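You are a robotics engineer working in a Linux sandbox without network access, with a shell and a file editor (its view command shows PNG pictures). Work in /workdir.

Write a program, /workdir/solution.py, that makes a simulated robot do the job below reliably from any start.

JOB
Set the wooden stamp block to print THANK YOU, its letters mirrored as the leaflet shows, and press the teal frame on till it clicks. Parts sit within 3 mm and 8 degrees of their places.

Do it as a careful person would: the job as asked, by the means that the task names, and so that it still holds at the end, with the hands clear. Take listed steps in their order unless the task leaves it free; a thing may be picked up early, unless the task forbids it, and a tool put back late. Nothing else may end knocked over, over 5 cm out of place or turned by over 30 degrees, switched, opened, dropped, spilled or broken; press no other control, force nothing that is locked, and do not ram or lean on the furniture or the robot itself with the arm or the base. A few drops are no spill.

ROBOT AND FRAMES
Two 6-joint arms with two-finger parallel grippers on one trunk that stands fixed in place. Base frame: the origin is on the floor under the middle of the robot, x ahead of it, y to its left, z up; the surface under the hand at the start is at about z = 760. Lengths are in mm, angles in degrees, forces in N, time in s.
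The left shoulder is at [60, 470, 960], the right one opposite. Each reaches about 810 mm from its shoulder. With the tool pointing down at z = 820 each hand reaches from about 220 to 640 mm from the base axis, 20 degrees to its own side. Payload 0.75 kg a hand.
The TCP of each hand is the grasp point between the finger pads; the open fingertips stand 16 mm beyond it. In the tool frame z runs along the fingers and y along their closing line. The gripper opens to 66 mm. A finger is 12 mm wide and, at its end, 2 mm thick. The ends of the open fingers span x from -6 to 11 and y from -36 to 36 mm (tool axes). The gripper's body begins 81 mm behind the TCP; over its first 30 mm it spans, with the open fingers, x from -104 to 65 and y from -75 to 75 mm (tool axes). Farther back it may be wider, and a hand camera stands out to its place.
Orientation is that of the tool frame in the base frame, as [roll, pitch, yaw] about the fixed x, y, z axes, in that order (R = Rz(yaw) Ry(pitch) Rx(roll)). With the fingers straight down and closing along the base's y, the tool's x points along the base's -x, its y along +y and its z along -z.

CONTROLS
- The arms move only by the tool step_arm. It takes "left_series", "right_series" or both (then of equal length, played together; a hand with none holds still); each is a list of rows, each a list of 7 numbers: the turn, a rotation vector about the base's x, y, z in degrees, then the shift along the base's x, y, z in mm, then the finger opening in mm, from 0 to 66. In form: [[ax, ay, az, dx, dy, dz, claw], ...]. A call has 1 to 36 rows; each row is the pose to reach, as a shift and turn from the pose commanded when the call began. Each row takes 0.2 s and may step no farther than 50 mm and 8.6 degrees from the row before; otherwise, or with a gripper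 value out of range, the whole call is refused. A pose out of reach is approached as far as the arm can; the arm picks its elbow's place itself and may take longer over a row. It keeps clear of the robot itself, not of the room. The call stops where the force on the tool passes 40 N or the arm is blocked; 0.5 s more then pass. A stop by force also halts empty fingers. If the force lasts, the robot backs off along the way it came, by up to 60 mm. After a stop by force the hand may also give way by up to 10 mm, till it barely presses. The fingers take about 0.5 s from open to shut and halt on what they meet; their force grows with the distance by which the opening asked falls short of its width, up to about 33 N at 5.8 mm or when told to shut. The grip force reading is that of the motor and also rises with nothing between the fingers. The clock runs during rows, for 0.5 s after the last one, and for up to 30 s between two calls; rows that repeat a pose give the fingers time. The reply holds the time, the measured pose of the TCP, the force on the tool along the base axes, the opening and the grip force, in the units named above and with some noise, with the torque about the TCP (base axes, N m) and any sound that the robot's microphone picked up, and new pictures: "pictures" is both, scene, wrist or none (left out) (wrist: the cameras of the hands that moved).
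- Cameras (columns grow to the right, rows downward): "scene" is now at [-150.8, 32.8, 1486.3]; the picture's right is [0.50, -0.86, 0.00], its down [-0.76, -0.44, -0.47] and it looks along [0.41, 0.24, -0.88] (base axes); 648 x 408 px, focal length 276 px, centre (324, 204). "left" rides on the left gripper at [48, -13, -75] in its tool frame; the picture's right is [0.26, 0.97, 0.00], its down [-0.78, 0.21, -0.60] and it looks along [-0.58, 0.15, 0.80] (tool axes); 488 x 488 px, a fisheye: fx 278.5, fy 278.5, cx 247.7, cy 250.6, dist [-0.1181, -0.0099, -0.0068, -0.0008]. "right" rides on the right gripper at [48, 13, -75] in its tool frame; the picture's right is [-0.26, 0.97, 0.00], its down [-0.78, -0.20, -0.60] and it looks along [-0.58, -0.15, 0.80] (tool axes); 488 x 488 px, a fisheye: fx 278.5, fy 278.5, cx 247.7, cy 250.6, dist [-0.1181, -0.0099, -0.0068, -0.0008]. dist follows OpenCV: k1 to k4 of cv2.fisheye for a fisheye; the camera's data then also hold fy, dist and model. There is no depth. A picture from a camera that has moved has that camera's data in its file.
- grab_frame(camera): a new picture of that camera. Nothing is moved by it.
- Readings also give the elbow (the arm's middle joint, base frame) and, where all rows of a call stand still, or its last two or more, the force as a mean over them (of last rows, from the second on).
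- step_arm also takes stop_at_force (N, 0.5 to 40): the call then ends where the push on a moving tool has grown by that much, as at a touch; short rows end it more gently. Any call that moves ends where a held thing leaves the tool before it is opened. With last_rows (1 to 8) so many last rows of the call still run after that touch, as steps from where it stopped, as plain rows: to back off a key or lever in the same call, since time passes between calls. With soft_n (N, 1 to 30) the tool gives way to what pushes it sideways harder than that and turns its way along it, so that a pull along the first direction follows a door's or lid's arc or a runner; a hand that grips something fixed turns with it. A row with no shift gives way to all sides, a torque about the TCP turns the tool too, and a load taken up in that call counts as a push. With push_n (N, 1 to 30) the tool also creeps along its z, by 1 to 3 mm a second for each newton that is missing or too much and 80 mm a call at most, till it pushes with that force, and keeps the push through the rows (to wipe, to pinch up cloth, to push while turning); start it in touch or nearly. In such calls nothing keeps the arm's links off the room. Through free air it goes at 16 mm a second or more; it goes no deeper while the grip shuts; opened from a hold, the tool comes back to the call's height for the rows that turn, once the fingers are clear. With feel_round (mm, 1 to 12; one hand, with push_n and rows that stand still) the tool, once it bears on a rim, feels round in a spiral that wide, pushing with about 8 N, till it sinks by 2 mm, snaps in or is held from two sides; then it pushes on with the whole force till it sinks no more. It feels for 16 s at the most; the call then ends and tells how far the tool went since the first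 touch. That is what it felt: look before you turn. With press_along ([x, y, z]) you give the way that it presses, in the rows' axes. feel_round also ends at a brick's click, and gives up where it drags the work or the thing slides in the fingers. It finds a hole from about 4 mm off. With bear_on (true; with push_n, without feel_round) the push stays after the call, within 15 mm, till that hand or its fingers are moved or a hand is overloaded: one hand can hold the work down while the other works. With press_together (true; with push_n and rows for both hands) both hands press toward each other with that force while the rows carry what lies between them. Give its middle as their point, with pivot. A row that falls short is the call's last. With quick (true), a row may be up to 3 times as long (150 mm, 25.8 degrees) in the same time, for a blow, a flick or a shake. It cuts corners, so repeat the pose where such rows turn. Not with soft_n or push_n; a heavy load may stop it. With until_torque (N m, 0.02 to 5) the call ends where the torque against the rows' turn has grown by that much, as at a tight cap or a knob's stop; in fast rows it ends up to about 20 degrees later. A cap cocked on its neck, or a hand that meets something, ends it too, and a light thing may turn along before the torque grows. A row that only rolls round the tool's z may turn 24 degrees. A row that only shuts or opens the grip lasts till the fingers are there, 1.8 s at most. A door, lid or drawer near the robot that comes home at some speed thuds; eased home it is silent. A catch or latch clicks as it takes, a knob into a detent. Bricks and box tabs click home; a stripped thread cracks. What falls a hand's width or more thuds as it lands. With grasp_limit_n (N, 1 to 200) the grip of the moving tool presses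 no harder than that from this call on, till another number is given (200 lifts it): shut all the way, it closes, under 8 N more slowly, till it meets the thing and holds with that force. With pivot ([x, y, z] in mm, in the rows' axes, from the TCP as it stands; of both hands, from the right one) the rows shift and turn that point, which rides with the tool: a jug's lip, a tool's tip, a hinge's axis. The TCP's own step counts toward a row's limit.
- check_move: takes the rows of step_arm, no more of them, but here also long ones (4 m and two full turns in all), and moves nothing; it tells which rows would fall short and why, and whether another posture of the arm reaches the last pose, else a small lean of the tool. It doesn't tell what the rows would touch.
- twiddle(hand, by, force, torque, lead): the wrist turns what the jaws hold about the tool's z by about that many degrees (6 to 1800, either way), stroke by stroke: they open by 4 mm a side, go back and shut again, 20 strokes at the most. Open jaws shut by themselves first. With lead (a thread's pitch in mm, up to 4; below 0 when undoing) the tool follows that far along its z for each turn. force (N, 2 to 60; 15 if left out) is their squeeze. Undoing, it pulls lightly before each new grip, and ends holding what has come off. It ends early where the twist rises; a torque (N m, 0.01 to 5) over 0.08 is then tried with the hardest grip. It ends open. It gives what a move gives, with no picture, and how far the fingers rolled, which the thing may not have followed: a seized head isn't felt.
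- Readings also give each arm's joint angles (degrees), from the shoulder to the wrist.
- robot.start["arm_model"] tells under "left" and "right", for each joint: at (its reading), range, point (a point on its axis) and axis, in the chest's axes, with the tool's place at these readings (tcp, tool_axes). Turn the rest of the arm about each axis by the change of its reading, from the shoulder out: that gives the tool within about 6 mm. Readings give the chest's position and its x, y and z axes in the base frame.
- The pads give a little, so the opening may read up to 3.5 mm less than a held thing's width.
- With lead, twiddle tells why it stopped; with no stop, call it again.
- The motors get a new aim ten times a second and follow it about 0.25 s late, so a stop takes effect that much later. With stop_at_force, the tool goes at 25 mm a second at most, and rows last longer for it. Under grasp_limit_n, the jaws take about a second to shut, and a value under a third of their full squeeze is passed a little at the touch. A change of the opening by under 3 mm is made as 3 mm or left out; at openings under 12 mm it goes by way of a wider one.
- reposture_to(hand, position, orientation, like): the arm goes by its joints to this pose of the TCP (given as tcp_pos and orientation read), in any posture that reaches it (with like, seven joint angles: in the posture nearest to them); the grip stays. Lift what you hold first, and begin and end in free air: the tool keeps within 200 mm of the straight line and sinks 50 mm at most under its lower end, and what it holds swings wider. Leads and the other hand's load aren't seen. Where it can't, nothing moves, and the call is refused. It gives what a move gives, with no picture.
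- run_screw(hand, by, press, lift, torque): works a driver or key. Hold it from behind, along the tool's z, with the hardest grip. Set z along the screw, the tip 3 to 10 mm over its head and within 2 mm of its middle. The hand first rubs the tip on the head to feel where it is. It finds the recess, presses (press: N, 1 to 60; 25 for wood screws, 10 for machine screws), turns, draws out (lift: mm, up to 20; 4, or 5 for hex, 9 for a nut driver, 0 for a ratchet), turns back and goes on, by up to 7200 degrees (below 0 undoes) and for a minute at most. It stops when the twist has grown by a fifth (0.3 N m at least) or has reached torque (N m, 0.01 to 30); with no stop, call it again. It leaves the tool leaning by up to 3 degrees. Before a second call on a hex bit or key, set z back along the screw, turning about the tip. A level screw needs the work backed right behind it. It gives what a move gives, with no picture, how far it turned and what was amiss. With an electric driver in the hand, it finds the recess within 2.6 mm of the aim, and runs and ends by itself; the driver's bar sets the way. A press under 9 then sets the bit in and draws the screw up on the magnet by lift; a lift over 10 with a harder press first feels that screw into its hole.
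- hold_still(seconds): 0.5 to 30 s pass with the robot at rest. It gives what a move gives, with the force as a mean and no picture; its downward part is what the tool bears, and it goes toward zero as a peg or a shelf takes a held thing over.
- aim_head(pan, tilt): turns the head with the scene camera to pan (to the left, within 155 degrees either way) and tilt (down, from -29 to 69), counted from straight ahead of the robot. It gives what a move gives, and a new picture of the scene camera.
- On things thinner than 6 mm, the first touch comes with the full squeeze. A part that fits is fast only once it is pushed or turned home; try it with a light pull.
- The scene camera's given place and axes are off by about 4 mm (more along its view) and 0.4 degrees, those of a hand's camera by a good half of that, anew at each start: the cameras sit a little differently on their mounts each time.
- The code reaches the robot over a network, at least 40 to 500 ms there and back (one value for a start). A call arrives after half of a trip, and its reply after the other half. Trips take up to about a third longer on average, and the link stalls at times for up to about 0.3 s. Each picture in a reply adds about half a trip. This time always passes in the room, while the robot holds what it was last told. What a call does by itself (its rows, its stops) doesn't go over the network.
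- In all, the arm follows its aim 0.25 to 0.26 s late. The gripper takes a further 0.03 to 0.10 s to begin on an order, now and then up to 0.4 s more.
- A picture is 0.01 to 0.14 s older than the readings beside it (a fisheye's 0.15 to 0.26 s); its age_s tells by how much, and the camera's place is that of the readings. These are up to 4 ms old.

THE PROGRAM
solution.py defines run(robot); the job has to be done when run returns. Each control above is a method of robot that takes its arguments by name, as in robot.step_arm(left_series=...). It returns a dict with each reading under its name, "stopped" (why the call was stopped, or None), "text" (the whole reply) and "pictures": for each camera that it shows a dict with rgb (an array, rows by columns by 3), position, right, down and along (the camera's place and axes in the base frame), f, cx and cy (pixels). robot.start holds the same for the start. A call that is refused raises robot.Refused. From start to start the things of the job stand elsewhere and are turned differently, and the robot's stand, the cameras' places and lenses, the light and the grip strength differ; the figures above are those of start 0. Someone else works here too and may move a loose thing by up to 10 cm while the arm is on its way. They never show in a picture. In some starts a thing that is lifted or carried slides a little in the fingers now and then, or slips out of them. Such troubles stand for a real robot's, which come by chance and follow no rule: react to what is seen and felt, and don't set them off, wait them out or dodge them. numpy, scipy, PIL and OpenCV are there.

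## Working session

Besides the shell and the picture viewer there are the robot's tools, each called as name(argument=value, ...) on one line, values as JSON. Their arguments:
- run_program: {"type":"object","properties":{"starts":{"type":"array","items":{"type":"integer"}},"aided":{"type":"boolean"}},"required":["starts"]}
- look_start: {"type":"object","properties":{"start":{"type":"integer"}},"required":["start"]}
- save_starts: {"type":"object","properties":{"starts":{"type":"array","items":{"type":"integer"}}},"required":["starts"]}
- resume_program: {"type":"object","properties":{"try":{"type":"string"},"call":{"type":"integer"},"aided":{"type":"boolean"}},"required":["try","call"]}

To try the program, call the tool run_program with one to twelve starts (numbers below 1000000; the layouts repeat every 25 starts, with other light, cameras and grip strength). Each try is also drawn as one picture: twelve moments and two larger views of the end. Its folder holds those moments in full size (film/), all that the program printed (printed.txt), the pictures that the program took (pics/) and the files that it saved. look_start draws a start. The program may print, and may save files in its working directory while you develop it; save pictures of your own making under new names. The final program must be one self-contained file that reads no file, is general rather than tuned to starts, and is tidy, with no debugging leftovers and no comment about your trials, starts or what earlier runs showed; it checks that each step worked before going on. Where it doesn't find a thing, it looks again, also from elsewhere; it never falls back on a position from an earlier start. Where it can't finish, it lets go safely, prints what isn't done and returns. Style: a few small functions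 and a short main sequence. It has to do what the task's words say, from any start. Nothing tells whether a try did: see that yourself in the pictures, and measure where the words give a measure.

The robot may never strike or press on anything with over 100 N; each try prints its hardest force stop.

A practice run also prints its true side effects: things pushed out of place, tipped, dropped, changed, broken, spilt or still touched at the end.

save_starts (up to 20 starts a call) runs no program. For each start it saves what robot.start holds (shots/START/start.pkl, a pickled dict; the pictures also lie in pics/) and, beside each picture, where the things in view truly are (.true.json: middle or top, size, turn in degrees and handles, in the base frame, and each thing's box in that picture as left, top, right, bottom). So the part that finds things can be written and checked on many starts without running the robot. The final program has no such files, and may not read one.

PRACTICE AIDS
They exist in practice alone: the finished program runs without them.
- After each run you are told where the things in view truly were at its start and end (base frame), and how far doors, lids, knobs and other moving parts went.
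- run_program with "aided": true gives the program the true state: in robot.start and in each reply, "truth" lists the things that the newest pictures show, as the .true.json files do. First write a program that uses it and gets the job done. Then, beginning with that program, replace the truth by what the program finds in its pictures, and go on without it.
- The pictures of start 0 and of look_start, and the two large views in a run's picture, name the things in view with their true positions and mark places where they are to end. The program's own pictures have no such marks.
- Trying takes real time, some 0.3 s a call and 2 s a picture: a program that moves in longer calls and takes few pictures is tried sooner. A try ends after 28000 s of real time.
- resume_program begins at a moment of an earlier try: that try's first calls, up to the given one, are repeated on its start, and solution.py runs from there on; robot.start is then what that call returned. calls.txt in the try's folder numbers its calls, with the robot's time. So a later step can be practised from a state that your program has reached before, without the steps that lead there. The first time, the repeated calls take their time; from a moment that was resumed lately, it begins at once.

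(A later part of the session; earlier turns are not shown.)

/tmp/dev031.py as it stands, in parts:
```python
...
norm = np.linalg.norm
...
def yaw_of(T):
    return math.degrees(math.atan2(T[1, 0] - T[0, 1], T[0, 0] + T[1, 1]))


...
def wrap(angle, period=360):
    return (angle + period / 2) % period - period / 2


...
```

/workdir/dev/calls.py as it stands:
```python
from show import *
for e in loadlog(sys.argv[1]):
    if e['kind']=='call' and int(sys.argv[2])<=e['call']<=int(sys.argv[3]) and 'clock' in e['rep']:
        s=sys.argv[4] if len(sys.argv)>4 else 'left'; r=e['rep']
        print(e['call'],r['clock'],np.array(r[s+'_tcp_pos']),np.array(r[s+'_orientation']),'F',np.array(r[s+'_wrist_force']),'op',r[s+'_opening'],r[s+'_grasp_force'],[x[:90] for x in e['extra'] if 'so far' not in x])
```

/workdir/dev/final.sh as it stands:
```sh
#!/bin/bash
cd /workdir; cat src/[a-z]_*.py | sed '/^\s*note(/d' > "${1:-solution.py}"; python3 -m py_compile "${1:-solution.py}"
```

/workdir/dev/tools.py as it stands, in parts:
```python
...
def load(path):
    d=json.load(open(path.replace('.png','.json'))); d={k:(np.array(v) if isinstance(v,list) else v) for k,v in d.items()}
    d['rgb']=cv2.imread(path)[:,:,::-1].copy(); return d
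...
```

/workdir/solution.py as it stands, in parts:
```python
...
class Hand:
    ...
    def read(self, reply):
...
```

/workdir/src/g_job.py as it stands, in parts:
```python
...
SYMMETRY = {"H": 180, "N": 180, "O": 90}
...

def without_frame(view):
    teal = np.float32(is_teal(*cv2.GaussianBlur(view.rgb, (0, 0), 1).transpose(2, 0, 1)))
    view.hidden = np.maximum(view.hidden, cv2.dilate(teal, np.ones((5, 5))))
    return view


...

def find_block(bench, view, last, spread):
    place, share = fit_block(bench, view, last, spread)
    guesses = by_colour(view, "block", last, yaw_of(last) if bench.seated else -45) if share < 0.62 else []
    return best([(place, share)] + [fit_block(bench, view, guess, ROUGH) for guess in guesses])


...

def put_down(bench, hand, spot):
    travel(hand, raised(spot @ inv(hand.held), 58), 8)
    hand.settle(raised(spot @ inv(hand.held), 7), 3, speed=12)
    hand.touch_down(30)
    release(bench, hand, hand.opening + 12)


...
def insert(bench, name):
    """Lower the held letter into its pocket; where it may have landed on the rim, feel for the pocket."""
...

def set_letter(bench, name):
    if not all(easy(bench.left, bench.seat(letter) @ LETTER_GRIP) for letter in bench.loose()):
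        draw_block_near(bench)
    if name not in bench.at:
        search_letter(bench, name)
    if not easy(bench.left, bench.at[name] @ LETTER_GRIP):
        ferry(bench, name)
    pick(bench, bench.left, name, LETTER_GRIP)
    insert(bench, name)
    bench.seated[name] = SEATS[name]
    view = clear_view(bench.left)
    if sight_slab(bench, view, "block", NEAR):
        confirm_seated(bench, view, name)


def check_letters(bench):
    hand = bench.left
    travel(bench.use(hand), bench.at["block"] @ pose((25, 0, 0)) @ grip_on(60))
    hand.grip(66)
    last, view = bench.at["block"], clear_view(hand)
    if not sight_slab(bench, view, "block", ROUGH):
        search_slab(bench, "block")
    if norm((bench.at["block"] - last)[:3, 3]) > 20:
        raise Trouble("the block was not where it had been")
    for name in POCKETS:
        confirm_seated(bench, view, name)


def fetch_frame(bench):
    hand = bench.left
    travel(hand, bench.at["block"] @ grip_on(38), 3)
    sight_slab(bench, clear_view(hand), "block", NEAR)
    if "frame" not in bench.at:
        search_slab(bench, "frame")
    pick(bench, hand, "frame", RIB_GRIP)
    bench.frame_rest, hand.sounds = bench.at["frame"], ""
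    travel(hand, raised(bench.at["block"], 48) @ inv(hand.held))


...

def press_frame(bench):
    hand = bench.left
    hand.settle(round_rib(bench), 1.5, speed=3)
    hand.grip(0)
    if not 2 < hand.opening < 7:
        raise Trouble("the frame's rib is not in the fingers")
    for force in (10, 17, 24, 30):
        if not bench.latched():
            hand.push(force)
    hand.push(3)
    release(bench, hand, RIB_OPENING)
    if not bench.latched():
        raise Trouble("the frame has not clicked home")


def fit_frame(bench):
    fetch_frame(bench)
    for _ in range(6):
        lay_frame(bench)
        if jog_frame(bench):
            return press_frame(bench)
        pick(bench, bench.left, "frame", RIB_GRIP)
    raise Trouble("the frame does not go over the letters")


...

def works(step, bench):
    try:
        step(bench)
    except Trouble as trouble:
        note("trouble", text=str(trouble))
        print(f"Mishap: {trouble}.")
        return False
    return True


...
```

```bash
cd /workdir && python3 dev/calls.py 036_start334 122 150 | cut -c1-100;  python3 dev/show.py 036_start334 letter 122 150 | cut -c1-120; python3 dev/calls.py 036_start335 116 132 | cut -c1-100; python3 dev/show.py 036_start335 letter 112 135 | cut -c1-120; python3 dev/show.py 036_start334 held,frame 460 500 | cut -c1-140; python3 - <<'E'
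import pickle
L=pickle.load(open('/workdir/runs/036_start334/log.pkl','rb'))
for e in L:
    if e['kind']=='follow' and 126<=e['call']<=141: print(e['call'],e['side'],e['q'].round(1))
E
```

```text
122 217.6 [333.2 287.0 902.9] [-177.8   0.3 -135.7] F [  5.8  -3.9  -4.0] op 28.2 0.0 []
124 219.9 [332.9 287.2 903.0] [-177.8   0.3 -135.7] F [  6.6  -4.7  -3.9] op 28.2 0.0 []
126 223.4 [332.7 287.2 903.2] [-177.8   0.3 -135.7] F [  5.4  -3.6  -2.9] op 28.2 0.2 []
128 228.7 [332.4 287.2 903.5] [-177.8   0.3 -135.7] F [  4.8  -3.1  -3.5] op 28.2 0.2 []
129 236.6 [449.2  61.6 830.1] [-176.0   4.2 106.5] F [-16.5  16.1  -0.4] op 28.2 0.1 []
130 238.8 [465.9  29.4 819.9] [-176.7   5.2  89.7] F [-22.8  25.2  -0.3] op 28.2 0.0 []
131 240.2 [463.6  31.6 813.7] [-177.6   5.0  89.6] F [ 26.1 -25.9  -2.3] op 28.2 0.1 []
132 241.4 [464.4  29.8 823.3] [-178.9   5.6  89.4] F [ 25.8 -25.0  -2.5] op 28.2 0.0 []
133 242.4 [465.0  28.8 829.7] [-179.5   6.2  89.4] F [ 24.7 -24.9  -2.0] op 28.2 0.1 []
134 243.8 [465.5  29.2 829.9] [-179.7   6.1  89.4] F [ 19.8 -19.3  -3.0] op 34.2 0.0 []
136 245.8 [474.8  21.3 803.1] [-178.8   6.4  88.7] F [-22.5  22.4   1.1] op 34.2 0.0 []
137 246.8 [471.5  16.3 804.6] [-178.9   6.8  87.9] F [ 26.8 -26.7  -3.9] op 34.2 0.1 []
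138 247.9 [476.1  17.9 814.2] [-179.5   7.0  88.0] F [  4.1  -5.9  -3.0] op 34.2 0.1 []
139 249.1 [471.8  18.5 802.7] [-179.2   6.7  88.0] F [ 26.6 -26.4  -4.5] op 34.2 0.1 []
141 251.5 [471.1  22.5 833.1] [-178.8  12.5  88.4] F [ 25.6 -25.1  -2.8] op 34.2 0.0 []
142 252.5 [469.9  21.8 833.7] [-178.7  12.6  88.2] F [ -6.2   6.4   3.2] op 34.2 0.1 []
143 253.5 [471.4  20.2 832.5] [-178.7  12.6  88.1] F [-22.2  23.0  -0.2] op 34.2 0.1 []
144 254.9 [471.5  20.0 832.6] [-178.8  12.7  88.1] F [-20.5  20.5   0.4] op 34.2 0.1 []
146 256.9 [473.2  18.6 809.7] [-178.9  12.6  88.1] F [  3.4  -3.2   5.0] op 34.2 0.1 []
148 258.7 [473.3  21.2 790.5] [-178.5  12.3  88.1] F [ -0.5  -0.2   4.8] op 34.2 0.1 []
149 259.6 [471.0  18.1 786.6] [-178.6  12.7  87.9] F [  7.8  -7.4   3.7] op 34.2 0.0 []
150 260.6 [474.1  20.0 792.6] [-178.5  12.7  88.1] F [  2.5  -3.0  -8.7] op 34.2 0.0 []
123 letter name=N score=0.97 share=0.69 T=[459.3 -121.9 764.1   3.1  -4.2 -90.4]
123 letter name=Y score=0.97 share=0.81 T=[408.8 -120.5 763.9   1.1   0.2 -90.4]
123 letter name=U score=0.95 share=0.82 T=[409.6 -73.5 764.9   0.9  -1.2 -92.1]
123 letter name=K score=0.95 share=0.72 T=[461.5 -73.5 762.3   5.2  -3.7 -91.8]
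123 letter name=O score=0.96 share=0.81 T=[412.3  26.2 759.8   3.3   3.1 -90.8]
125 letter name=Y score=0.97 share=0.8 T=[402.5 -125.5 767.8   0.6   0.6 -90.5]
125 letter name=N score=0.95 share=0.75 T=[451.5 -127.1 767.1  -1.6  -0.3  88.3]
125 letter name=U score=0.92 share=0.76 T=[403.1 -77.0 764.6   0.8   0.7 -93.2]
125 letter name=K score=0.97 share=0.69 T=[453.2 -78.2 763.0   0.1  -0.3 -91.7]
127 letter name=N score=0.95 share=0.66 T=[464.8 -113.3 761.7   0.0  -0.3 -88.5]
127 letter name=Y score=0.92 share=0.76 T=[415.1 -112.3 762.1  -0.0  -1.4 -91.4]
127 letter name=K score=0.88 share=0.51 T=[464.3 -64.8 762.2  -0.4   1.3 -91.8]
127 letter name=U score=0.95 share=0.63 T=[417.7 -64.1 761.6   2.5  -2.1 -89.9]
127 letter name=A score=0.91 share=0.61 T=[465.3  30.2 762.9  -1.1   1.8 -90.6]
135 letter name=A score=0.94 share=0.85 T=[472.4  19.9 763.8  -1.6   0.5 -91.9]
140 letter name=A score=0.93 share=0.82 T=[472.7  19.6 763.7  -0.2   0.6 -92.1]
145 letter name=A score=0.95 share=0.89 T=[472.8  19.6 763.5  -0.2   0.3 -91.9]
147 letter name=A score=0.92 share=0.83 T=[472.7  19.5 763.7  -0.3   0.3 -92.3]
117 229.4 [333.6 287.7 902.6] [-178.7  -0.8 -156.2] F [  4.7  -2.7  -2.9] op 28.4 0.0 []
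118 237.4 [412.6 128.5 853.7] [-179.6  -0.2  75.9] F [-13.0  13.6  -0.8] op 28.4 0.1 []
119 243.2 [457.7  33.9 824.0] [-177.8  -2.3   1.1] F [-22.4  27.8  -1.0] op 28.4 0.1 []
120 244.6 [455.6  35.4 812.9] [-177.9  -2.3   0.7] F [ 23.7 -26.1  -2.4] op 28.4 0.0 []
121 245.9 [456.3  34.7 822.8] [-179.3  -3.0   0.9] F [ 21.9 -27.1  -2.8] op 28.4 0.0 []
122 247.0 [456.7  32.9 828.5] [179.9  -3.7   1.1] F [ 24.9 -27.5  -2.4] op 28.4 0.1 []
123 249.6 [455.9  33.8 828.9] [-179.9  -3.6   1.0] F [ -9.0   9.8  -1.2] op 34.2 0.0 []
125 251.9 [468.1  28.5 803.6] [-179.5  -3.3   1.4] F [-23.6  25.6   0.7] op 34.2 0.0 []
126 253.0 [466.4  28.0 803.7] [-179.8  -3.4   1.0] F [ 26.0 -28.2  -3.2] op 34.2 0.1 []
127 254.2 [467.1  28.2 805.7] [179.7  -3.8   1.2] F [ 25.8 -29.0  -4.1] op 34.2 0.1 []
129 256.8 [464.0  27.5 833.8] [-179.7  -8.6   0.2] F [ 22.9 -27.9  -2.0] op 34.2 0.0 []
130 258.3 [463.9  27.5 834.0] [-179.7  -8.6   0.2] F [ 20.4 -24.7  -2.8] op 34.2 0.1 []
132 260.6 [468.5  27.8 813.3] [179.8  -9.0   1.5] F [  2.5  -5.0   5.0] op 34.2 0.1 []
112 letter name=Y score=0.98 share=0.78 T=[417.6 -114.7 763.2   2.0   0.1 -90.9]
112 letter name=N score=0.95 share=0.65 T=[466.7 -114.8 765.4  -2.7  -2.5  90.3]
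112 letter name=U score=0.97 share=0.82 T=[417.2 -67.1 763.3   1.2  -0.4 -90.3]
112 letter name=K score=0.95 share=0.74 T=[468.0 -66.2 763.6   4.7  -1.5 -92.2]
112 letter name=O score=0.95 share=0.78 T=[416.3  29.2 762.5  -0.9  -0.4 -90.6]
114 letter name=N score=0.95 share=0.78 T=[468.0 -117.1 764.7  -0.1  -1.6  90.2]
114 letter name=Y score=0.97 share=0.76 T=[417.9 -117.7 766.8   0.5   0.6 -89.4]
114 letter name=U score=0.93 share=0.77 T=[417.4 -69.6 763.4  -1.7   0.8 -89.2]
114 letter name=K score=0.94 share=0.71 T=[468.1 -69.2 763.2   0.6  -1.0 -90.9]
116 letter name=N score=0.93 share=0.71 T=[464.4 -110.6 762.3   1.4   1.3 -89.6]
116 letter name=Y score=0.93 share=0.72 T=[417.4 -111.6 761.2   3.9  -2.9 -90.4]
116 letter name=U score=0.96 share=0.68 T=[416.5 -63.7 761.9   1.9  -1.9 -89.7]
116 letter name=K score=0.9 share=0.66 T=[464.0 -63.0 763.2   0.3   0.2 -90.8]
116 letter name=O score=0.92 share=0.71 T=[414.2  33.2 763.6   1.2  -1.3  88.1]
116 letter name=A score=0.9 share=0.61 T=[463.1  32.6 763.3  -0.9   1.0 -89.0]
124 letter name=A score=0.99 share=0.84 T=[472.3  27.5 765.4  -0.6   0.5 -88.7]
128 letter name=A score=0.98 share=0.82 T=[472.3  27.4 765.0  -0.2   2.7 -88.9]
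131 letter name=A score=0.96 share=0.83 T=[473.7  27.1 764.7  -0.3   0.5 -88.6]
134 letter name=A score=0.96 share=0.79 T=[473.4  27.2 765.3  -0.6   0.6 -89.1]
472 frame share=0.9 T=[472.0 209.1 804.1  -0.3  -0.1  39.8]
475 frame share=0.89 T=[472.6 209.9 804.8  -0.1  -0.0  39.9]
126 right [60.4 32.2 72.8 -1.4 75.7 60.8]
128 right [ 34.6   2.5 120.2  -1.2  56.8  35.6]
130 left [ 45.3  63.3  31.2   6.   84.3 -45.7]
131 left [ 45.6  61.2  36.4   5.3  80.6 -45.7]
132 left [ 45.8  59.5  38.    4.8  79.4 -45.6]
133 left [ 45.8  58.4  38.9   4.8  78.7 -45.6]
136 left [ 45.4  66.6  27.9   5.4  82.  -46.5]
137 left [ 45.9  66.7  27.3   5.7  82.1 -46.9]
138 left [ 45.6  66.4  26.2   5.4  83.  -46.9]
139 left [ 45.8  65.6  29.9   5.4  80.5 -46.9]
141 left [ 44.1  56.9  41.9  10.4  73.8 -49.9]
```

```bash
cd /workdir && python3 - <<'E'
import sys; sys.path.insert(0,'/workdir/dev')
from show import *
for d in sorted(glob.glob('runs/03[0156]_*')+glob.glob('runs/02[67]_*')):
    L=[e for e in pickle.load(open(d+'/log.pkl','rb')) if e['kind'] in('letter','trouble')]
    for i,e in enumerate(L):
        if e['kind']=='trouble' and 'was not where' in e['text'] and e['text'][1]==' ':
            n=e['text'][0]; a=[f for f in L[:i] if f.get('name')==n]; b=[f for f in L[i:] if f.get('name')==n]
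            if not b: continue
            far=[f for f in a if norm((f['T']-b[0]['T'])[:2,3])>14]
            if far: print(d[5:8]+d[-3:],n,(b[0]['T']-far[-1]['T'])[:3,3].round(0),round(wrap(yaw_of(b[0]['T'])-yaw_of(far[-1]['T']),SYMMETRY.get(n,360))),end=' | ')
E
```

```text
026109 H [-135.0  93.0  -3.0] -10 | 026109 Y [-51.0 -38.0   5.0] -160 | 026116 N [-182.0  28.0  -7.0] 4 | 027118 N [-200.0 169.0  -8.0] 4 | 027200 H [-223.0  13.0  -4.0] -3 | 027201 N [-116.0 221.0  -4.0] -10 | 027202 T [-173.0 -26.0  -7.0] -3 | 027203 T [-113.0  -2.0  -5.0] -3 | 027204 A [-51.0 -55.0   3.0] -1 | 030120 H [-130.0 100.0  -7.0] -5 | 030205 A [ -6.0  57.0   1.0] 27 | 030309 A [-47.0 -51.0  -2.0] 0 | 031319 Y [-92.0 194.0  -6.0] 2 | 031321 H [-228.0  76.0  -4.0] 7 | 031322 N [-133.0  39.0  -6.0] -8 | 031323 H [ -2.0 -16.0  -1.0] 4 | 031323 A [ 57.0  92.0   4.0] -172 | 031324 Y [ 69.0   6.0   2.0] -2 | 035320 U [-91.0 124.0  -6.0] 4 | 036329 K [-128.0 159.0  -5.0] -3 | 036330 U [ 68.0   9.0   3.0] 1 | 036331 A [ -2.0  63.0   3.0] 164 | 036332 O [ 53.0 -50.0   4.0] 1 | 036333 T [-76.0  98.0  -5.0] -2 | 036334 Y [-52.0 -38.0   1.0] -160 | 036336 H [-151.0  76.0  -9.0] 3 | 036337 T [-89.0  96.0  -7.0] -9 | 
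```

```bash
cd /workdir && python3 - <<'E'
p='src/g_job.py'; s=open(p).read()
def doc(head,text):
    global s
    assert s.count(head+"\n")==1, head
    s=s.replace(head+"\n", head+'\n    """'+text+'"""\n')
doc("def without_frame(view):","Hide what is teal in a view.")
doc("def find_block(bench, view, last, spread):","Fit the block near its last place, or else where its colour shows.")
doc("def put_down(bench, hand, spot):","Set the held thing down at a spot, and let go only once it rests.")
doc("def set_letter(bench, name):","Put one letter into its pocket and see that it stands there.")
doc("def check_letters(bench):","See that all letters stand in their pockets.")
doc("def fetch_frame(bench):","Take the frame by its rib and bring it over the block.")
doc("def press_frame(bench):","Press the frame down by its rib, harder by steps, till it clicks.")
doc("def fit_frame(bench):","Lay the frame on till it goes over the letters, then press it home.")
doc("def works(step, bench):","Try a step; tells whether it worked.")
open(p,'w').write(s)
E
dev/final.sh && grep -nE "note\(|pickle|open\(|Spy|truth|TODO|print\(" solution.py; awk 'length>120{print FNR": "length}' solution.py; grep -n "#" solution.py | cut -c1-130; wc -l solution.py; sed -n '/^def sight_load/,/^def confirm_seated/p;/^# -* the job/,$p' solution.py
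```

```text
1089:        print(f"Mishap: {trouble}.")
1102:        print("Not done: these letters are not set:", *bench.loose())
1103:    print("The frame has clicked home." if bench.latched() else "Not done: the frame is not pressed on.")
17:# ---------------------------------------------------------------- poses
67:# ---------------------------------------------------------------- shapes
71:# How a colour changes from outside an outline to inside it; ANY is any change.
112:# The raised letters as seen from above, that is mirrored.
133:# The block and the frame have their origins in the middle of their top faces.
171:# ---------------------------------------------------------------- pictures
284:# ---------------------------------------------------------------- the hands
293:# For each joint: a turn too small to count, and the first guesses of its sag and friction.
483:# ---------------------------------------------------------------- finding things
566:# ---------------------------------------------------------------- the bench
568:# The pockets in the leaflet's order, in the block's frame.
573:# Colour, size, and the heights at which the top may lie.
647:# ---------------------------------------------------------------- looking
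809:# ---------------------------------------------------------------- handling
946:# ---------------------------------------------------------------- the job
1103 solution.py
def sight_load(hand):
    """Measure how the held thing sits in the fingers; gives the view round it."""
    view, edges = hand.look(), FRAME if hand.load == "frame" else HELD_LETTERS[hand.load]
    between = view.behind(hand.parts()[::2], 0)
    place, share = fit(between, hand.pose @ hand.held, edges, (1.5, 1, 1.5, 1.5, 2.5, 1.5))
    if share < 0.55:
        slid = fit(between, place, edges, (4, 1, 4, 2, 8, 3))
        if slid[1] > share + 0.06:
            place, share = slid
    if share < 0.4:
        raise Trouble(f"{hand.load} has slid in the fingers")
    hand.held = inv(hand.pose) @ place
    return clear_view(hand, view)


def sight_under(bench, view, frame, spread):
    """Find the block through the frame's windows; gives the frame's pose on the block."""
    block, share = fit_block(bench, view, bench.at["block"], spread)
    if share < 0.4:
        raise Trouble("the block does not show through the frame")
    bench.at["block"] = block
    return inv(block) @ frame


def sight_laid_frame(bench):
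    """The pose on the block of the frame that lies loose on it."""
    hand, last = bench.left, bench.at["frame"]
    view = hand.look()
    between = view.behind(hand.parts()[::2], 0)
    guesses = [flat(*last[:2, 3], bench.at["block"][2, 3] + height, yaw_of(last)) for height in (19, 12, 5)]
    rough, _ = best(fit(between, guess, FRAME, (2, 2, 3, 4, 3.5, 1.5)) for guess in guesses)
    frame, share = fit(between, rough, FRAME, (1, 1, 1, 1.5, 1.5, 1))
    if share < 0.4:
        raise Trouble("the frame does not lie on the block")
    bench.at["frame"] = frame
    return sight_under(bench, without_frame(clear_view(hand, view)), frame, NEAR)


def confirm_seated(bench, view, name):
# ---------------------------------------------------------------- the job

def set_letter(bench, name):
    """Put one letter into its pocket and see that it stands there."""
    if not all(easy(bench.left, bench.seat(letter) @ LETTER_GRIP) for letter in bench.loose()):
        draw_block_near(bench)
    if name not in bench.at:
        search_letter(bench, name)
    if not easy(bench.left, bench.at[name] @ LETTER_GRIP):
        ferry(bench, name)
    pick(bench, bench.left, name, LETTER_GRIP)
    insert(bench, name)
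    bench.seated[name] = SEATS[name]
    view = clear_view(bench.left)
    if sight_slab(bench, view, "block", NEAR):
        confirm_seated(bench, view, name)


def check_letters(bench):
    """See that all letters stand in their pockets."""
    hand = bench.left
    travel(bench.use(hand), bench.at["block"] @ pose((25, 0, 0)) @ grip_on(60))
    hand.grip(66)
    last, view = bench.at["block"], clear_view(hand)
    if not sight_slab(bench, view, "block", ROUGH):
        search_slab(bench, "block")
    if norm((bench.at["block"] - last)[:3, 3]) > 20:
        raise Trouble("the block was not where it had been")
    for name in POCKETS:
        confirm_seated(bench, view, name)


def fetch_frame(bench):
    """Take the frame by its rib and bring it over the block."""
    hand = bench.left
    travel(hand, bench.at["block"] @ grip_on(38), 3)
    sight_slab(bench, clear_view(hand), "block", NEAR)
    if "frame" not in bench.at:
        search_slab(bench, "frame")
    pick(bench, hand, "frame", RIB_GRIP)
    bench.frame_rest, hand.sounds = bench.at["frame"], ""
    travel(hand, raised(bench.at["block"], 48) @ inv(hand.held))


def lay_frame(bench):
    """Line the held frame up lengthwise, just over the letters, and let go of it."""
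    hand, middle = bench.left, (bench.seated["T"] + bench.seated["K"])[0, 3] / 2

    def over(height):
        return bench.at["block"] @ pose((middle, 0, height)) @ inv(hand.held)

    hand.settle(over(36), 1.5, speed=4)
    sight_under(bench, sight_load(hand), hand.pose @ hand.held, NEAR)
    for play in np.arange(0.35, 1, 0.05):
        hand.move(over(30), speed=3)
        hand.move(over(23), speed=1.5)
        offset = sight_under(bench, sight_load(hand), hand.pose @ hand.held, NEAR)
        if abs(offset[0, 3] - middle) < play and abs(offset[1, 3]) < 1 + play and abs(yaw_of(offset)) < play:
            break
    bench.at["frame"], hand.load = hand.pose @ hand.held, None
    hand.grip(RIB_OPENING)


def round_rib(bench, shift=0):
    """The pose with the fingers round the rib of the laid frame, shifted across the block."""
    return flat(*put(bench.at["frame"], 5 * UP), yaw_of(bench.at["block"])) @ pose((0, shift, 0)) @ grip_on(0)


def jog_frame(bench):
    """Nudge the laid frame to and fro; tells whether it has sunk over the letters by its own weight."""
    hand = bench.left
    for _ in range(5):
        offset = sight_laid_frame(bench)
        if put(offset, box(50, 34, 0, 0))[:, 2].max() < 6.5:
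            return True
        if abs(turn_of(offset)[1]) > 7:
            break
        reach = math.copysign(hand.opening / 2, offset[1, 3])
        shifts = 0, -offset[1, 3] - reach, -offset[1, 3] + reach, 0
        hand.move(*[round_rib(bench, shift) for shift in shifts], speed=2.5, learn=False)
    return False


def press_frame(bench):
    """Press the frame down by its rib, harder by steps, till it clicks."""
    hand = bench.left
    hand.settle(round_rib(bench), 1.5, speed=3)
    hand.grip(0)
    if not 2 < hand.opening < 7:
        raise Trouble("the frame's rib is not in the fingers")
    for force in (10, 17, 24, 30):
        if not bench.latched():
            hand.push(force)
    hand.push(3)
    release(bench, hand, RIB_OPENING)
    if not bench.latched():
        raise Trouble("the frame has not clicked home")


def fit_frame(bench):
    """Lay the frame on till it goes over the letters, then press it home."""
    fetch_frame(bench)
    for _ in range(6):
        lay_frame(bench)
        if jog_frame(bench):
            return press_frame(bench)
        pick(bench, bench.left, "frame", RIB_GRIP)
    raise Trouble("the frame does not go over the letters")


def let_go(bench):
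    """Leave both hands empty and up."""
    for hand in (bench.left, bench.right):
        if hand.load and hand.opening > (2 if hand.load == "frame" else 9):
            put_down(bench, hand, bench.frame_rest if hand.load == "frame" else free_spot(bench, hand))
        elif hand.claw == 0:
            release(bench, hand, hand.opening + 10)


def next_step(bench):
    """Do what the state of the work calls for; a frame that has gone astray is put back first."""
    let_go(bench)
    if bench.frame_astray():
        pick(bench, bench.left, "frame", RIB_GRIP)
    elif bench.loose():
        if not bench.seated:
            search_slab(bench, "block")
        set_letter(bench, bench.loose()[0])
    else:
        check_letters(bench)
        fit_frame(bench)


def withdraw(bench):
    let_go(bench)
    park(bench.left)


def works(step, bench):
    """Try a step; tells whether it worked."""
    try:
        step(bench)
    except Trouble as trouble:
        print(f"Mishap: {trouble}.")
        return False
    return True


def run(robot):
    bench, mishaps = Bench(robot), 0
    while not bench.latched() and mishaps < 20:
        mishaps += not works(next_step, bench)
    for _ in range(3):
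        if works(withdraw, bench):
            break
    if bench.loose():
        print("Not done: these letters are not set:", *bench.loose())
    print("The frame has clicked home." if bench.latched() else "Not done: the frame is not pressed on.")
```

run_program(starts=[438,439,440,441,442,443,444,445,446,447,448,449])

```text
start 438: the program ran to its end; ended at 914 s after 511 calls; force stops 0; side effects: none; picture: runs/037_start438/film.png
truly, at the start (base frame, mm): wooden stamp block middle [461.0, 176.0, 772.0], turned -151.0 degrees; letter a block middle [469.0, 30.0, 776.0], turned -89.0 degrees; letter h block middle [470.0, -18.0, 776.0], turned -89.0 degrees; letter k block middle [471.0, -66.0, 776.0], turned -89.0 degrees; letter n block middle [473.0, -114.0, 776.0], turned -89.0 degrees; letter o block middle [419.0, 28.0, 776.0], turned -89.0 degrees; letter t block middle [420.0, -20.0, 776.0], turned -89.0 degrees; letter u block middle [421.0, -68.0, 776.0], turned -89.0 degrees; letter y block middle [423.0, -116.0, 776.0], turned -89.0 degrees; teal keeper frame middle [465.0, 360.0, 773.0], turned 18.0 degrees; green type tray middle [446.0, -43.0, 765.0], turned -89.0 degrees; scalloped lunch box front wall middle [363.0, -452.0, 913.0], turned to 71.9 degrees (shut 0.0, open 90.0); scalloped lunch box left front flap middle [456.0, -479.0, 900.0], turned to 82.5 degrees (shut 0.0, open 90.0); scalloped lunch box right front flap middle [272.0, -487.0, 899.0], turned to 82.6 degrees (shut 0.0, open 90.0); scalloped lunch box middle [365.0, -503.0, 820.0], turned -178.0 degrees; rubber stamp middle [605.0, -395.0, 799.0], turned -82.0 degrees
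truly, at the end (base frame, mm): wooden stamp block middle [456.0, 189.0, 772.0], turned -157.0 degrees; letter a block middle [446.0, 213.0, 790.0], turned 23.0 degrees; letter k block middle [408.0, 196.0, 790.0], turned 23.0 degrees; letter n block middle [427.0, 204.0, 790.0], turned 23.0 degrees; letter o block middle [467.0, 165.0, 790.0], turned 24.0 degrees; letter t block middle [484.0, 230.0, 790.0], turned 23.0 degrees; letter u block middle [447.0, 157.0, 790.0], turned 23.0 degrees; letter y block middle [486.0, 174.0, 790.0], turned 23.0 degrees; teal keeper frame middle [456.0, 189.0, 788.0], turned 23.0 degrees; scalloped lunch box front wall middle [363.0, -452.0, 913.0], turned to 71.9 degrees (shut 0.0, open 90.0); scalloped lunch box right front flap middle [272.0, -487.0, 899.0], turned to 82.6 degrees (shut 0.0, open 90.0); scalloped lunch box middle [365.0, -503.0, 820.0], turned -178.0 degrees; scalloped lunch box right wall middle [265.0, -529.0, 845.0], turned to 69.4 degrees (shut 0.0, open 90.0); scalloped lunch box left wall middle [468.0, -521.0, 845.0], turned to 69.0 degrees (shut 0.0, open 90.0); green type tray middle [446.0, -43.0, 765.0], turned -89.0 degrees; rubber stamp middle [605.0, -395.0, 799.0], turned -82.0 degrees
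truly, parts that move: scalloped lunch box front wall turns from 0 (shut) to 90 (open) degrees: 71.9 at the start, 71.9 to 71.9 on the way, 71.9 at the end; scalloped lunch box left front flap turns from 0 (shut) to 90 (open) degrees: 82.5 at the start, 82.5 to 82.5 on the way, 82.5 at the end; scalloped lunch box right front flap turns from 0 (shut) to 90 (open) degrees: 82.6 at the start, 82.6 to 82.6 on the way, 82.6 at the end; scalloped lunch box right wall turns from 0 (shut) to 90 (open) degrees: 69.4 at the start, 69.4 to 69.4 on the way, 69.4 at the end; scalloped lunch box left wall turns from 0 (shut) to 90 (open) degrees: 69 at the start, 69 to 69 on the way, 69 at the end
The frame has clicked home.

start 439: the program ran to its end; ended at 956 s after 485 calls; force stops 0; side effects: none; picture: runs/037_start439/film.png
truly, at the start (base frame, mm): wooden stamp block middle [430.0, 100.0, 772.0], turned 28.0 degrees; letter a block middle [470.0, -28.0, 776.0], turned -90.0 degrees; letter h block middle [470.0, -76.0, 776.0], turned -90.0 degrees; letter k block middle [470.0, -124.0, 776.0], turned -90.0 degrees; letter n block middle [470.0, -172.0, 776.0], turned -90.0 degrees; letter o block middle [420.0, -28.0, 776.0], turned -90.0 degrees; letter t block middle [420.0, -76.0, 776.0], turned -90.0 degrees; letter u block middle [420.0, -124.0, 776.0], turned -90.0 degrees; letter y block middle [420.0, -172.0, 776.0], turned -90.0 degrees; teal keeper frame middle [369.0, 310.0, 770.0], turned 74.0 degrees; scalloped lunch box front wall middle [363.0, -502.0, 913.0], turned to 71.9 degrees (shut 0.0, open 90.0); green type tray middle [445.0, -100.0, 765.0], turned -90.0 degrees; scalloped lunch box left front flap middle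 [457.0, -529.0, 900.0], turned to 82.5 degrees (shut 0.0, open 90.0); scalloped lunch box right front flap middle [272.0, -537.0, 899.0], turned to 82.6 degrees (shut 0.0, open 90.0); scalloped lunch box middle [365.0, -553.0, 820.0], turned -178.0 degrees; scalloped lunch box left wall middle [468.0, -571.0, 845.0], turned to 69.0 degrees (shut 0.0, open 90.0)
truly, at the end (base frame, mm): wooden stamp block middle [427.0, 94.0, 772.0], turned 29.0 degrees; letter a block middle [414.0, 117.0, 790.0], turned 29.0 degrees; letter h block middle [433.0, 127.0, 790.0], turned 29.0 degrees; letter k block middle [378.0, 96.0, 790.0], turned 29.0 degrees; letter n block middle [396.0, 106.0, 790.0], turned 29.0 degrees; letter o block middle [439.0, 71.0, 790.0], turned 29.0 degrees; letter t block middle [451.0, 137.0, 790.0], turned 29.0 degrees; letter u block middle [421.0, 61.0, 790.0], turned 30.0 degrees; letter y block middle [458.0, 82.0, 790.0], turned 29.0 degrees; teal keeper frame middle [427.0, 94.0, 788.0], turned -151.0 degrees; scalloped lunch box front wall middle [363.0, -502.0, 913.0], turned to 71.9 degrees (shut 0.0, open 90.0); scalloped lunch box right front flap middle [272.0, -537.0, 899.0], turned to 82.6 degrees (shut 0.0, open 90.0); green type tray middle [445.0, -100.0, 765.0], turned -90.0 degrees; scalloped lunch box left front flap middle [457.0, -529.0, 900.0], turned to 82.5 degrees (shut 0.0, open 90.0); scalloped lunch box middle [365.0, -553.0, 820.0], turned -178.0 degrees; scalloped lunch box right wall middle [265.0, -579.0, 845.0], turned to 69.4 degrees (shut 0.0, open 90.0)
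truly, parts that move: scalloped lunch box front wall turns from 0 (shut) to 90 (open) degrees: 71.9 at the start, 71.9 to 71.9 on the way, 71.9 at the end; scalloped lunch box left front flap turns from 0 (shut) to 90 (open) degrees: 82.5 at the start, 82.5 to 82.5 on the way, 82.5 at the end; scalloped lunch box right front flap turns from 0 (shut) to 90 (open) degrees: 82.6 at the start, 82.6 to 82.6 on the way, 82.6 at the end; scalloped lunch box left wall turns from 0 (shut) to 90 (open) degrees: 69 at the start, 69 to 69 on the way, 69 at the end; scalloped lunch box right wall turns from 0 (shut) to 90 (open) degrees: 69.4 at the start, 69.4 to 69.4 on the way, 69.4 at the end
The frame has clicked home.

start 440: the program ran to its end; ended at 659 s after 404 calls; force stops 0; side effects: none; picture: runs/037_start440/film.png
truly, at the start (base frame, mm): wooden stamp block middle [514.0, 157.0, 772.0], turned -77.0 degrees; letter a block middle [470.0, 22.0, 776.0], turned -90.0 degrees; letter h block middle [470.0, -26.0, 776.0], turned -90.0 degrees; letter k block middle [470.0, -74.0, 776.0], turned -90.0 degrees; letter n block middle [470.0, -122.0, 776.0], turned -90.0 degrees; letter o block middle [420.0, 22.0, 776.0], turned -90.0 degrees; letter t block middle [420.0, -26.0, 776.0], turned -90.0 degrees; letter u block middle [420.0, -74.0, 776.0], turned -90.0 degrees; letter y block middle [420.0, -122.0, 776.0], turned -90.0 degrees; teal keeper frame middle [373.0, 346.0, 770.0], turned -124.0 degrees; scalloped lunch box front wall middle [363.0, -452.0, 913.0], turned to 71.9 degrees (shut 0.0, open 90.0); green type tray middle [445.0, -50.0, 765.0], turned -90.0 degrees; scalloped lunch box right front flap middle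 [272.0, -487.0, 899.0], turned to 82.6 degrees (shut 0.0, open 90.0); scalloped lunch box right wall middle [265.0, -529.0, 845.0], turned to 69.4 degrees (shut 0.0, open 90.0)
truly, at the end (base frame, mm): wooden stamp block middle [495.0, 187.0, 772.0], turned -78.0 degrees; letter a block middle [520.0, 193.0, 790.0], turned -78.0 degrees; letter h block middle [525.0, 172.0, 790.0], turned -78.0 degrees; letter k block middle [511.0, 233.0, 790.0], turned -78.0 degrees; letter n block middle [516.0, 213.0, 790.0], turned -79.0 degrees; letter o block middle [469.0, 182.0, 790.0], turned -78.0 degrees; letter t block middle [529.0, 152.0, 790.0], turned -78.0 degrees; letter u block middle [465.0, 202.0, 790.0], turned -78.0 degrees; letter y block middle [474.0, 161.0, 790.0], turned -78.0 degrees; teal keeper frame middle [495.0, 187.0, 788.0], turned -78.0 degrees; scalloped lunch box front wall middle [363.0, -452.0, 913.0], turned to 71.9 degrees (shut 0.0, open 90.0); scalloped lunch box right front flap middle [272.0, -487.0, 899.0], turned to 82.6 degrees (shut 0.0, open 90.0); scalloped lunch box left front flap middle [456.0, -479.0, 900.0], turned to 82.5 degrees (shut 0.0, open 90.0); scalloped lunch box middle [365.0, -503.0, 820.0], turned -178.0 degrees; scalloped lunch box right wall middle [265.0, -529.0, 845.0], turned to 69.4 degrees (shut 0.0, open 90.0); green type tray middle [445.0, -50.0, 765.0], turned -90.0 degrees
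truly, parts that move: scalloped lunch box front wall turns from 0 (shut) to 90 (open) degrees: 71.9 at the start, 71.9 to 71.9 on the way, 71.9 at the end; scalloped lunch box right front flap turns from 0 (shut) to 90 (open) degrees: 82.6 at the start, 82.6 to 82.6 on the way, 82.6 at the end; scalloped lunch box right wall turns from 0 (shut) to 90 (open) degrees: 69.4 at the start, 69.4 to 69.4 on the way, 69.4 at the end; scalloped lunch box left front flap turns from 0 (shut) to 90 (open) degrees: 82.5 at the start, 82.5 to 82.5 on the way, 82.5 at the end; scalloped lunch box left wall turns from 0 (shut) to 90 (open) degrees: 69 at the start, 69 to 69 on the way, 69 at the end; scalloped lunch box back wall turns from 0 (shut) to 90 (open) degrees: 57.3 at the start, 57.3 to 57.3 on the way, 57.3 at the end
The frame has clicked home.

start 441: the program ran to its end; ended at 663 s after 402 calls; force stops 0; side effects: none; picture: runs/037_start441/film.png
truly, at the start (base frame, mm): wooden stamp block middle [418.0, 141.0, 772.0], turned -174.0 degrees; letter a block middle [470.0, 22.0, 776.0], turned -90.0 degrees; letter h block middle [470.0, -26.0, 776.0], turned -90.0 degrees; letter k block middle [470.0, -74.0, 776.0], turned -90.0 degrees; letter n block middle [470.0, -122.0, 776.0], turned -90.0 degrees; letter o block middle [420.0, 22.0, 776.0], turned -90.0 degrees; letter t block middle [420.0, -26.0, 776.0], turned -90.0 degrees; letter u block middle [420.0, -74.0, 776.0], turned -90.0 degrees; letter y block middle [420.0, -122.0, 776.0], turned -90.0 degrees; teal keeper frame middle [398.0, 285.0, 770.0], turned -51.0 degrees; green type tray middle [445.0, -50.0, 765.0], turned -90.0 degrees; scalloped lunch box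 front wall middle [363.0, -452.0, 913.0], turned to 71.9 degrees (shut 0.0, open 90.0); scalloped lunch box left front flap middle [456.0, -479.0, 900.0], turned to 82.5 degrees (shut 0.0, open 90.0); scalloped lunch box right front flap middle [272.0, -487.0, 899.0], turned to 82.6 degrees (shut 0.0, open 90.0); scalloped lunch box middle [365.0, -503.0, 820.0], turned -178.0 degrees; rubber stamp middle [605.0, -395.0, 799.0], turned -82.0 degrees
truly, at the end (base frame, mm): wooden stamp block middle [421.0, 137.0, 772.0], turned -176.0 degrees; letter a block middle [420.0, 163.0, 790.0], turned 4.0 degrees; letter h block middle [440.0, 165.0, 790.0], turned 4.0 degrees; letter k block middle [378.0, 160.0, 790.0], turned 4.0 degrees; letter n block middle [398.0, 162.0, 790.0], turned 4.0 degrees; letter o block middle [423.0, 111.0, 790.0], turned 4.0 degrees; letter t block middle [461.0, 166.0, 790.0], turned 4.0 degrees; letter u block middle [402.0, 110.0, 790.0], turned 4.0 degrees; letter y block middle [444.0, 113.0, 790.0], turned 4.0 degrees; teal keeper frame middle [421.0, 137.0, 788.0], turned 4.0 degrees; scalloped lunch box front wall middle [363.0, -452.0, 913.0], turned to 71.9 degrees (shut 0.0, open 90.0); scalloped lunch box right front flap middle [272.0, -487.0, 899.0], turned to 82.6 degrees (shut 0.0, open 90.0); scalloped lunch box middle [365.0, -503.0, 820.0], turned -178.0 degrees; scalloped lunch box right wall middle [265.0, -529.0, 845.0], turned to 69.4 degrees (shut 0.0, open 90.0); scalloped lunch box left wall middle [468.0, -521.0, 845.0], turned to 69.0 degrees (shut 0.0, open 90.0); green type tray middle [445.0, -50.0, 765.0], turned -90.0 degrees
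truly, parts that move: scalloped lunch box front wall turns from 0 (shut) to 90 (open) degrees: 71.9 at the start, 71.9 to 71.9 on the way, 71.9 at the end; scalloped lunch box left front flap turns from 0 (shut) to 90 (open) degrees: 82.5 at the start, 82.5 to 82.5 on the way, 82.5 at the end; scalloped lunch box right front flap turns from 0 (shut) to 90 (open) degrees: 82.6 at the start, 82.6 to 82.6 on the way, 82.6 at the end; scalloped lunch box right wall turns from 0 (shut) to 90 (open) degrees: 69.4 at the start, 69.4 to 69.4 on the way, 69.4 at the end; scalloped lunch box left wall turns from 0 (shut) to 90 (open) degrees: 69 at the start, 69 to 69 on the way, 69 at the end
The frame has clicked home.

start 442: the program ran to its end; ended at 722 s after 416 calls; force stops 0; side effects: none; picture: runs/037_start442/film.png
truly, at the start (base frame, mm): wooden stamp block middle [409.0, 126.0, 772.0], turned -117.0 degrees; letter a block middle [470.0, -78.0, 776.0], turned -90.0 degrees; letter h block middle [470.0, -126.0, 776.0], turned -90.0 degrees; letter k block middle [470.0, -174.0, 776.0], turned -90.0 degrees; letter n block middle [470.0, -222.0, 776.0], turned -90.0 degrees; letter o block middle [420.0, -78.0, 776.0], turned -90.0 degrees; letter t block middle [420.0, -126.0, 776.0], turned -90.0 degrees; letter u block middle [420.0, -174.0, 776.0], turned -90.0 degrees; letter y block middle [420.0, -222.0, 776.0], turned -90.0 degrees; teal keeper frame middle [369.0, 337.0, 770.0], turned -156.0 degrees; green type tray middle [445.0, -150.0, 765.0], turned -90.0 degrees; scalloped lunch box front wall middle [363.0, -552.0, 913.0], turned to 71.9 degrees (shut 0.0, open 90.0); scalloped lunch box right front flap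 middle [272.0, -587.0, 899.0], turned to 82.6 degrees (shut 0.0, open 90.0)
truly, at the end (base frame, mm): wooden stamp block middle [408.0, 129.0, 772.0], turned -118.0 degrees; letter a block middle [431.0, 117.0, 790.0], turned -118.0 degrees; letter h block middle [421.0, 98.0, 790.0], turned -118.0 degrees; letter k block middle [450.0, 153.0, 790.0], turned -119.0 degrees; letter n block middle [441.0, 134.0, 790.0], turned -118.0 degrees; letter o block middle [385.0, 141.0, 790.0], turned -118.0 degrees; letter t block middle [411.0, 79.0, 790.0], turned -118.0 degrees; letter u block middle [395.0, 159.0, 790.0], turned -118.0 degrees; letter y block middle [375.0, 122.0, 790.0], turned -118.0 degrees; teal keeper frame middle [408.0, 129.0, 788.0], turned 62.0 degrees; green type tray middle [445.0, -150.0, 765.0], turned -90.0 degrees; scalloped lunch box front wall middle [363.0, -552.0, 913.0], turned to 71.9 degrees (shut 0.0, open 90.0); scalloped lunch box right front flap middle [272.0, -587.0, 899.0], turned to 82.6 degrees (shut 0.0, open 90.0); scalloped lunch box left front flap middle [456.0, -579.0, 900.0], turned to 82.5 degrees (shut 0.0, open 90.0); scalloped lunch box middle [365.0, -603.0, 820.0], turned -178.0 degrees; scalloped lunch box right wall middle [265.0, -629.0, 845.0], turned to 69.4 degrees (shut 0.0, open 90.0)
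truly, parts that move: scalloped lunch box front wall turns from 0 (shut) to 90 (open) degrees: 71.9 at the start, 71.9 to 71.9 on the way, 71.9 at the end; scalloped lunch box right front flap turns from 0 (shut) to 90 (open) degrees: 82.6 at the start, 82.6 to 82.6 on the way, 82.6 at the end; scalloped lunch box left front flap turns from 0 (shut) to 90 (open) degrees: 82.5 at the start, 82.5 to 82.5 on the way, 82.5 at the end; scalloped lunch box right wall turns from 0 (shut) to 90 (open) degrees: 69.4 at the start, 69.4 to 69.4 on the way, 69.4 at the end; scalloped lunch box left wall turns from 0 (shut) to 90 (open) degrees: 69 at the start, 69 to 69 on the way, 69 at the end
The frame has clicked home.

start 443: the program ran to its end; ended at 763 s after 406 calls; force stops 0; side effects: none; picture: runs/037_start443/film.png
truly, at the start (base frame, mm): wooden stamp block middle [404.0, 165.0, 772.0], turned -60.0 degrees; letter a block middle [475.0, 31.0, 776.0], turned -90.0 degrees; letter h block middle [475.0, -17.0, 776.0], turned -90.0 degrees; letter k block middle [474.0, -65.0, 776.0], turned -90.0 degrees; letter n block middle [474.0, -113.0, 776.0], turned -90.0 degrees; letter o block middle [425.0, 32.0, 776.0], turned -90.0 degrees; letter t block middle [425.0, -16.0, 776.0], turned -90.0 degrees; letter u block middle [424.0, -64.0, 776.0], turned -90.0 degrees; letter y block middle [424.0, -112.0, 776.0], turned -90.0 degrees; teal keeper frame middle [443.0, 383.0, 772.0], turned -15.0 degrees; green type tray middle [450.0, -41.0, 765.0], turned -90.0 degrees; scalloped lunch box front wall middle [363.0, -452.0, 913.0], turned to 71.9 degrees (shut 0.0, open 90.0); scalloped lunch box right front flap middle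 [272.0, -487.0, 899.0], turned to 82.6 degrees (shut 0.0, open 90.0); lid stamp leaflet middle [755.0, 269.0, 895.0], turned -91.0 degrees; scalloped lunch box middle [365.0, -503.0, 820.0], turned -178.0 degrees; rubber stamp middle [605.0, -395.0, 799.0], turned -82.0 degrees
truly, at the end (base frame, mm): wooden stamp block middle [410.0, 157.0, 772.0], turned -61.0 degrees; letter a block middle [432.0, 169.0, 790.0], turned -61.0 degrees; letter h block middle [443.0, 151.0, 790.0], turned -61.0 degrees; letter k block middle [412.0, 206.0, 790.0], turned -61.0 degrees; letter n block middle [422.0, 188.0, 790.0], turned -61.0 degrees; letter o block middle [387.0, 144.0, 790.0], turned -61.0 degrees; letter t block middle [453.0, 133.0, 790.0], turned -61.0 degrees; letter u block middle [377.0, 163.0, 790.0], turned -61.0 degrees; letter y block middle [397.0, 126.0, 790.0], turned -61.0 degrees; teal keeper frame middle [410.0, 157.0, 788.0], turned -61.0 degrees; scalloped lunch box front wall middle [363.0, -452.0, 913.0], turned to 71.9 degrees (shut 0.0, open 90.0); scalloped lunch box right front flap middle [272.0, -487.0, 899.0], turned to 82.6 degrees (shut 0.0, open 90.0); scalloped lunch box middle [365.0, -503.0, 820.0], turned -178.0 degrees; scalloped lunch box right wall middle [265.0, -529.0, 845.0], turned to 69.4 degrees (shut 0.0, open 90.0); scalloped lunch box left wall middle [468.0, -521.0, 845.0], turned to 69.0 degrees (shut 0.0, open 90.0); green type tray middle [450.0, -40.0, 765.0], turned -90.0 degrees
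truly, parts that move: scalloped lunch box front wall turns from 0 (shut) to 90 (open) degrees: 71.9 at the start, 71.9 to 71.9 on the way, 71.9 at the end; scalloped lunch box right front flap turns from 0 (shut) to 90 (open) degrees: 82.6 at the start, 82.6 to 82.6 on the way, 82.6 at the end; scalloped lunch box right wall turns from 0 (shut) to 90 (open) degrees: 69.4 at the start, 69.4 to 69.4 on the way, 69.4 at the end; scalloped lunch box left wall turns from 0 (shut) to 90 (open) degrees: 69 at the start, 69 to 69 on the way, 69 at the end; scalloped lunch box left front flap turns from 0 (shut) to 90 (open) degrees: 82.5 at the start, 82.5 to 82.5 on the way, 82.5 at the end
Mishap: U was not where it had been.
The frame has clicked home.

start 444: the program ran to its end; ended at 571 s after 334 calls; force stops 0; side effects: none; picture: runs/037_start444/film.png
truly, at the start (base frame, mm): wooden stamp block middle [400.0, 163.0, 772.0], turned 153.0 degrees; letter a block middle [470.0, 22.0, 776.0], turned -90.0 degrees; letter h block middle [470.0, -26.0, 776.0], turned -90.0 degrees; letter k block middle [470.0, -74.0, 776.0], turned -90.0 degrees; letter n block middle [470.0, -122.0, 776.0], turned -90.0 degrees; letter o block middle [420.0, 22.0, 776.0], turned -90.0 degrees; letter t block middle [420.0, -26.0, 776.0], turned -90.0 degrees; letter u block middle [420.0, -74.0, 776.0], turned -90.0 degrees; letter y block middle [420.0, -122.0, 776.0], turned -90.0 degrees; teal keeper frame middle [387.0, 367.0, 770.0], turned 135.0 degrees; green type tray middle [445.0, -50.0, 765.0], turned -90.0 degrees; scalloped lunch box front wall middle [363.0, -452.0, 913.0], turned to 71.9 degrees (shut 0.0, open 90.0); scalloped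 lunch box right front flap middle [272.0, -487.0, 899.0], turned to 82.6 degrees (shut 0.0, open 90.0); lid stamp leaflet middle [776.0, 279.0, 896.0], turned -83.0 degrees; scalloped lunch box middle [365.0, -503.0, 820.0], turned -178.0 degrees; scalloped lunch box right wall middle [265.0, -529.0, 845.0], turned to 69.4 degrees (shut 0.0, open 90.0)
truly, at the end (base frame, mm): wooden stamp block middle [399.0, 164.0, 772.0], turned 153.0 degrees; letter a block middle [411.0, 187.0, 790.0], turned -27.0 degrees; letter h block middle [430.0, 177.0, 790.0], turned -28.0 degrees; letter k block middle [470.0, -74.0, 776.0], turned -90.0 degrees; letter n block middle [393.0, 196.0, 792.0], turned -27.0 degrees; letter o block middle [420.0, 22.0, 776.0], turned -90.0 degrees; letter t block middle [448.0, 168.0, 790.0], turned -27.0 degrees; letter u block middle [420.0, -74.0, 776.0], turned -90.0 degrees; letter y block middle [420.0, -122.0, 776.0], turned -90.0 degrees; teal keeper frame middle [387.0, 367.0, 770.0], turned 135.0 degrees; scalloped lunch box front wall middle [363.0, -452.0, 913.0], turned to 71.9 degrees (shut 0.0, open 90.0); scalloped lunch box right front flap middle [272.0, -487.0, 899.0], turned to 82.6 degrees (shut 0.0, open 90.0); scalloped lunch box middle [365.0, -503.0, 820.0], turned -178.0 degrees; scalloped lunch box right wall middle [265.0, -529.0, 845.0], turned to 69.4 degrees (shut 0.0, open 90.0); green type tray middle [445.0, -50.0, 765.0], turned -90.0 degrees; rubber stamp middle [605.0, -395.0, 799.0], turned -82.0 degrees
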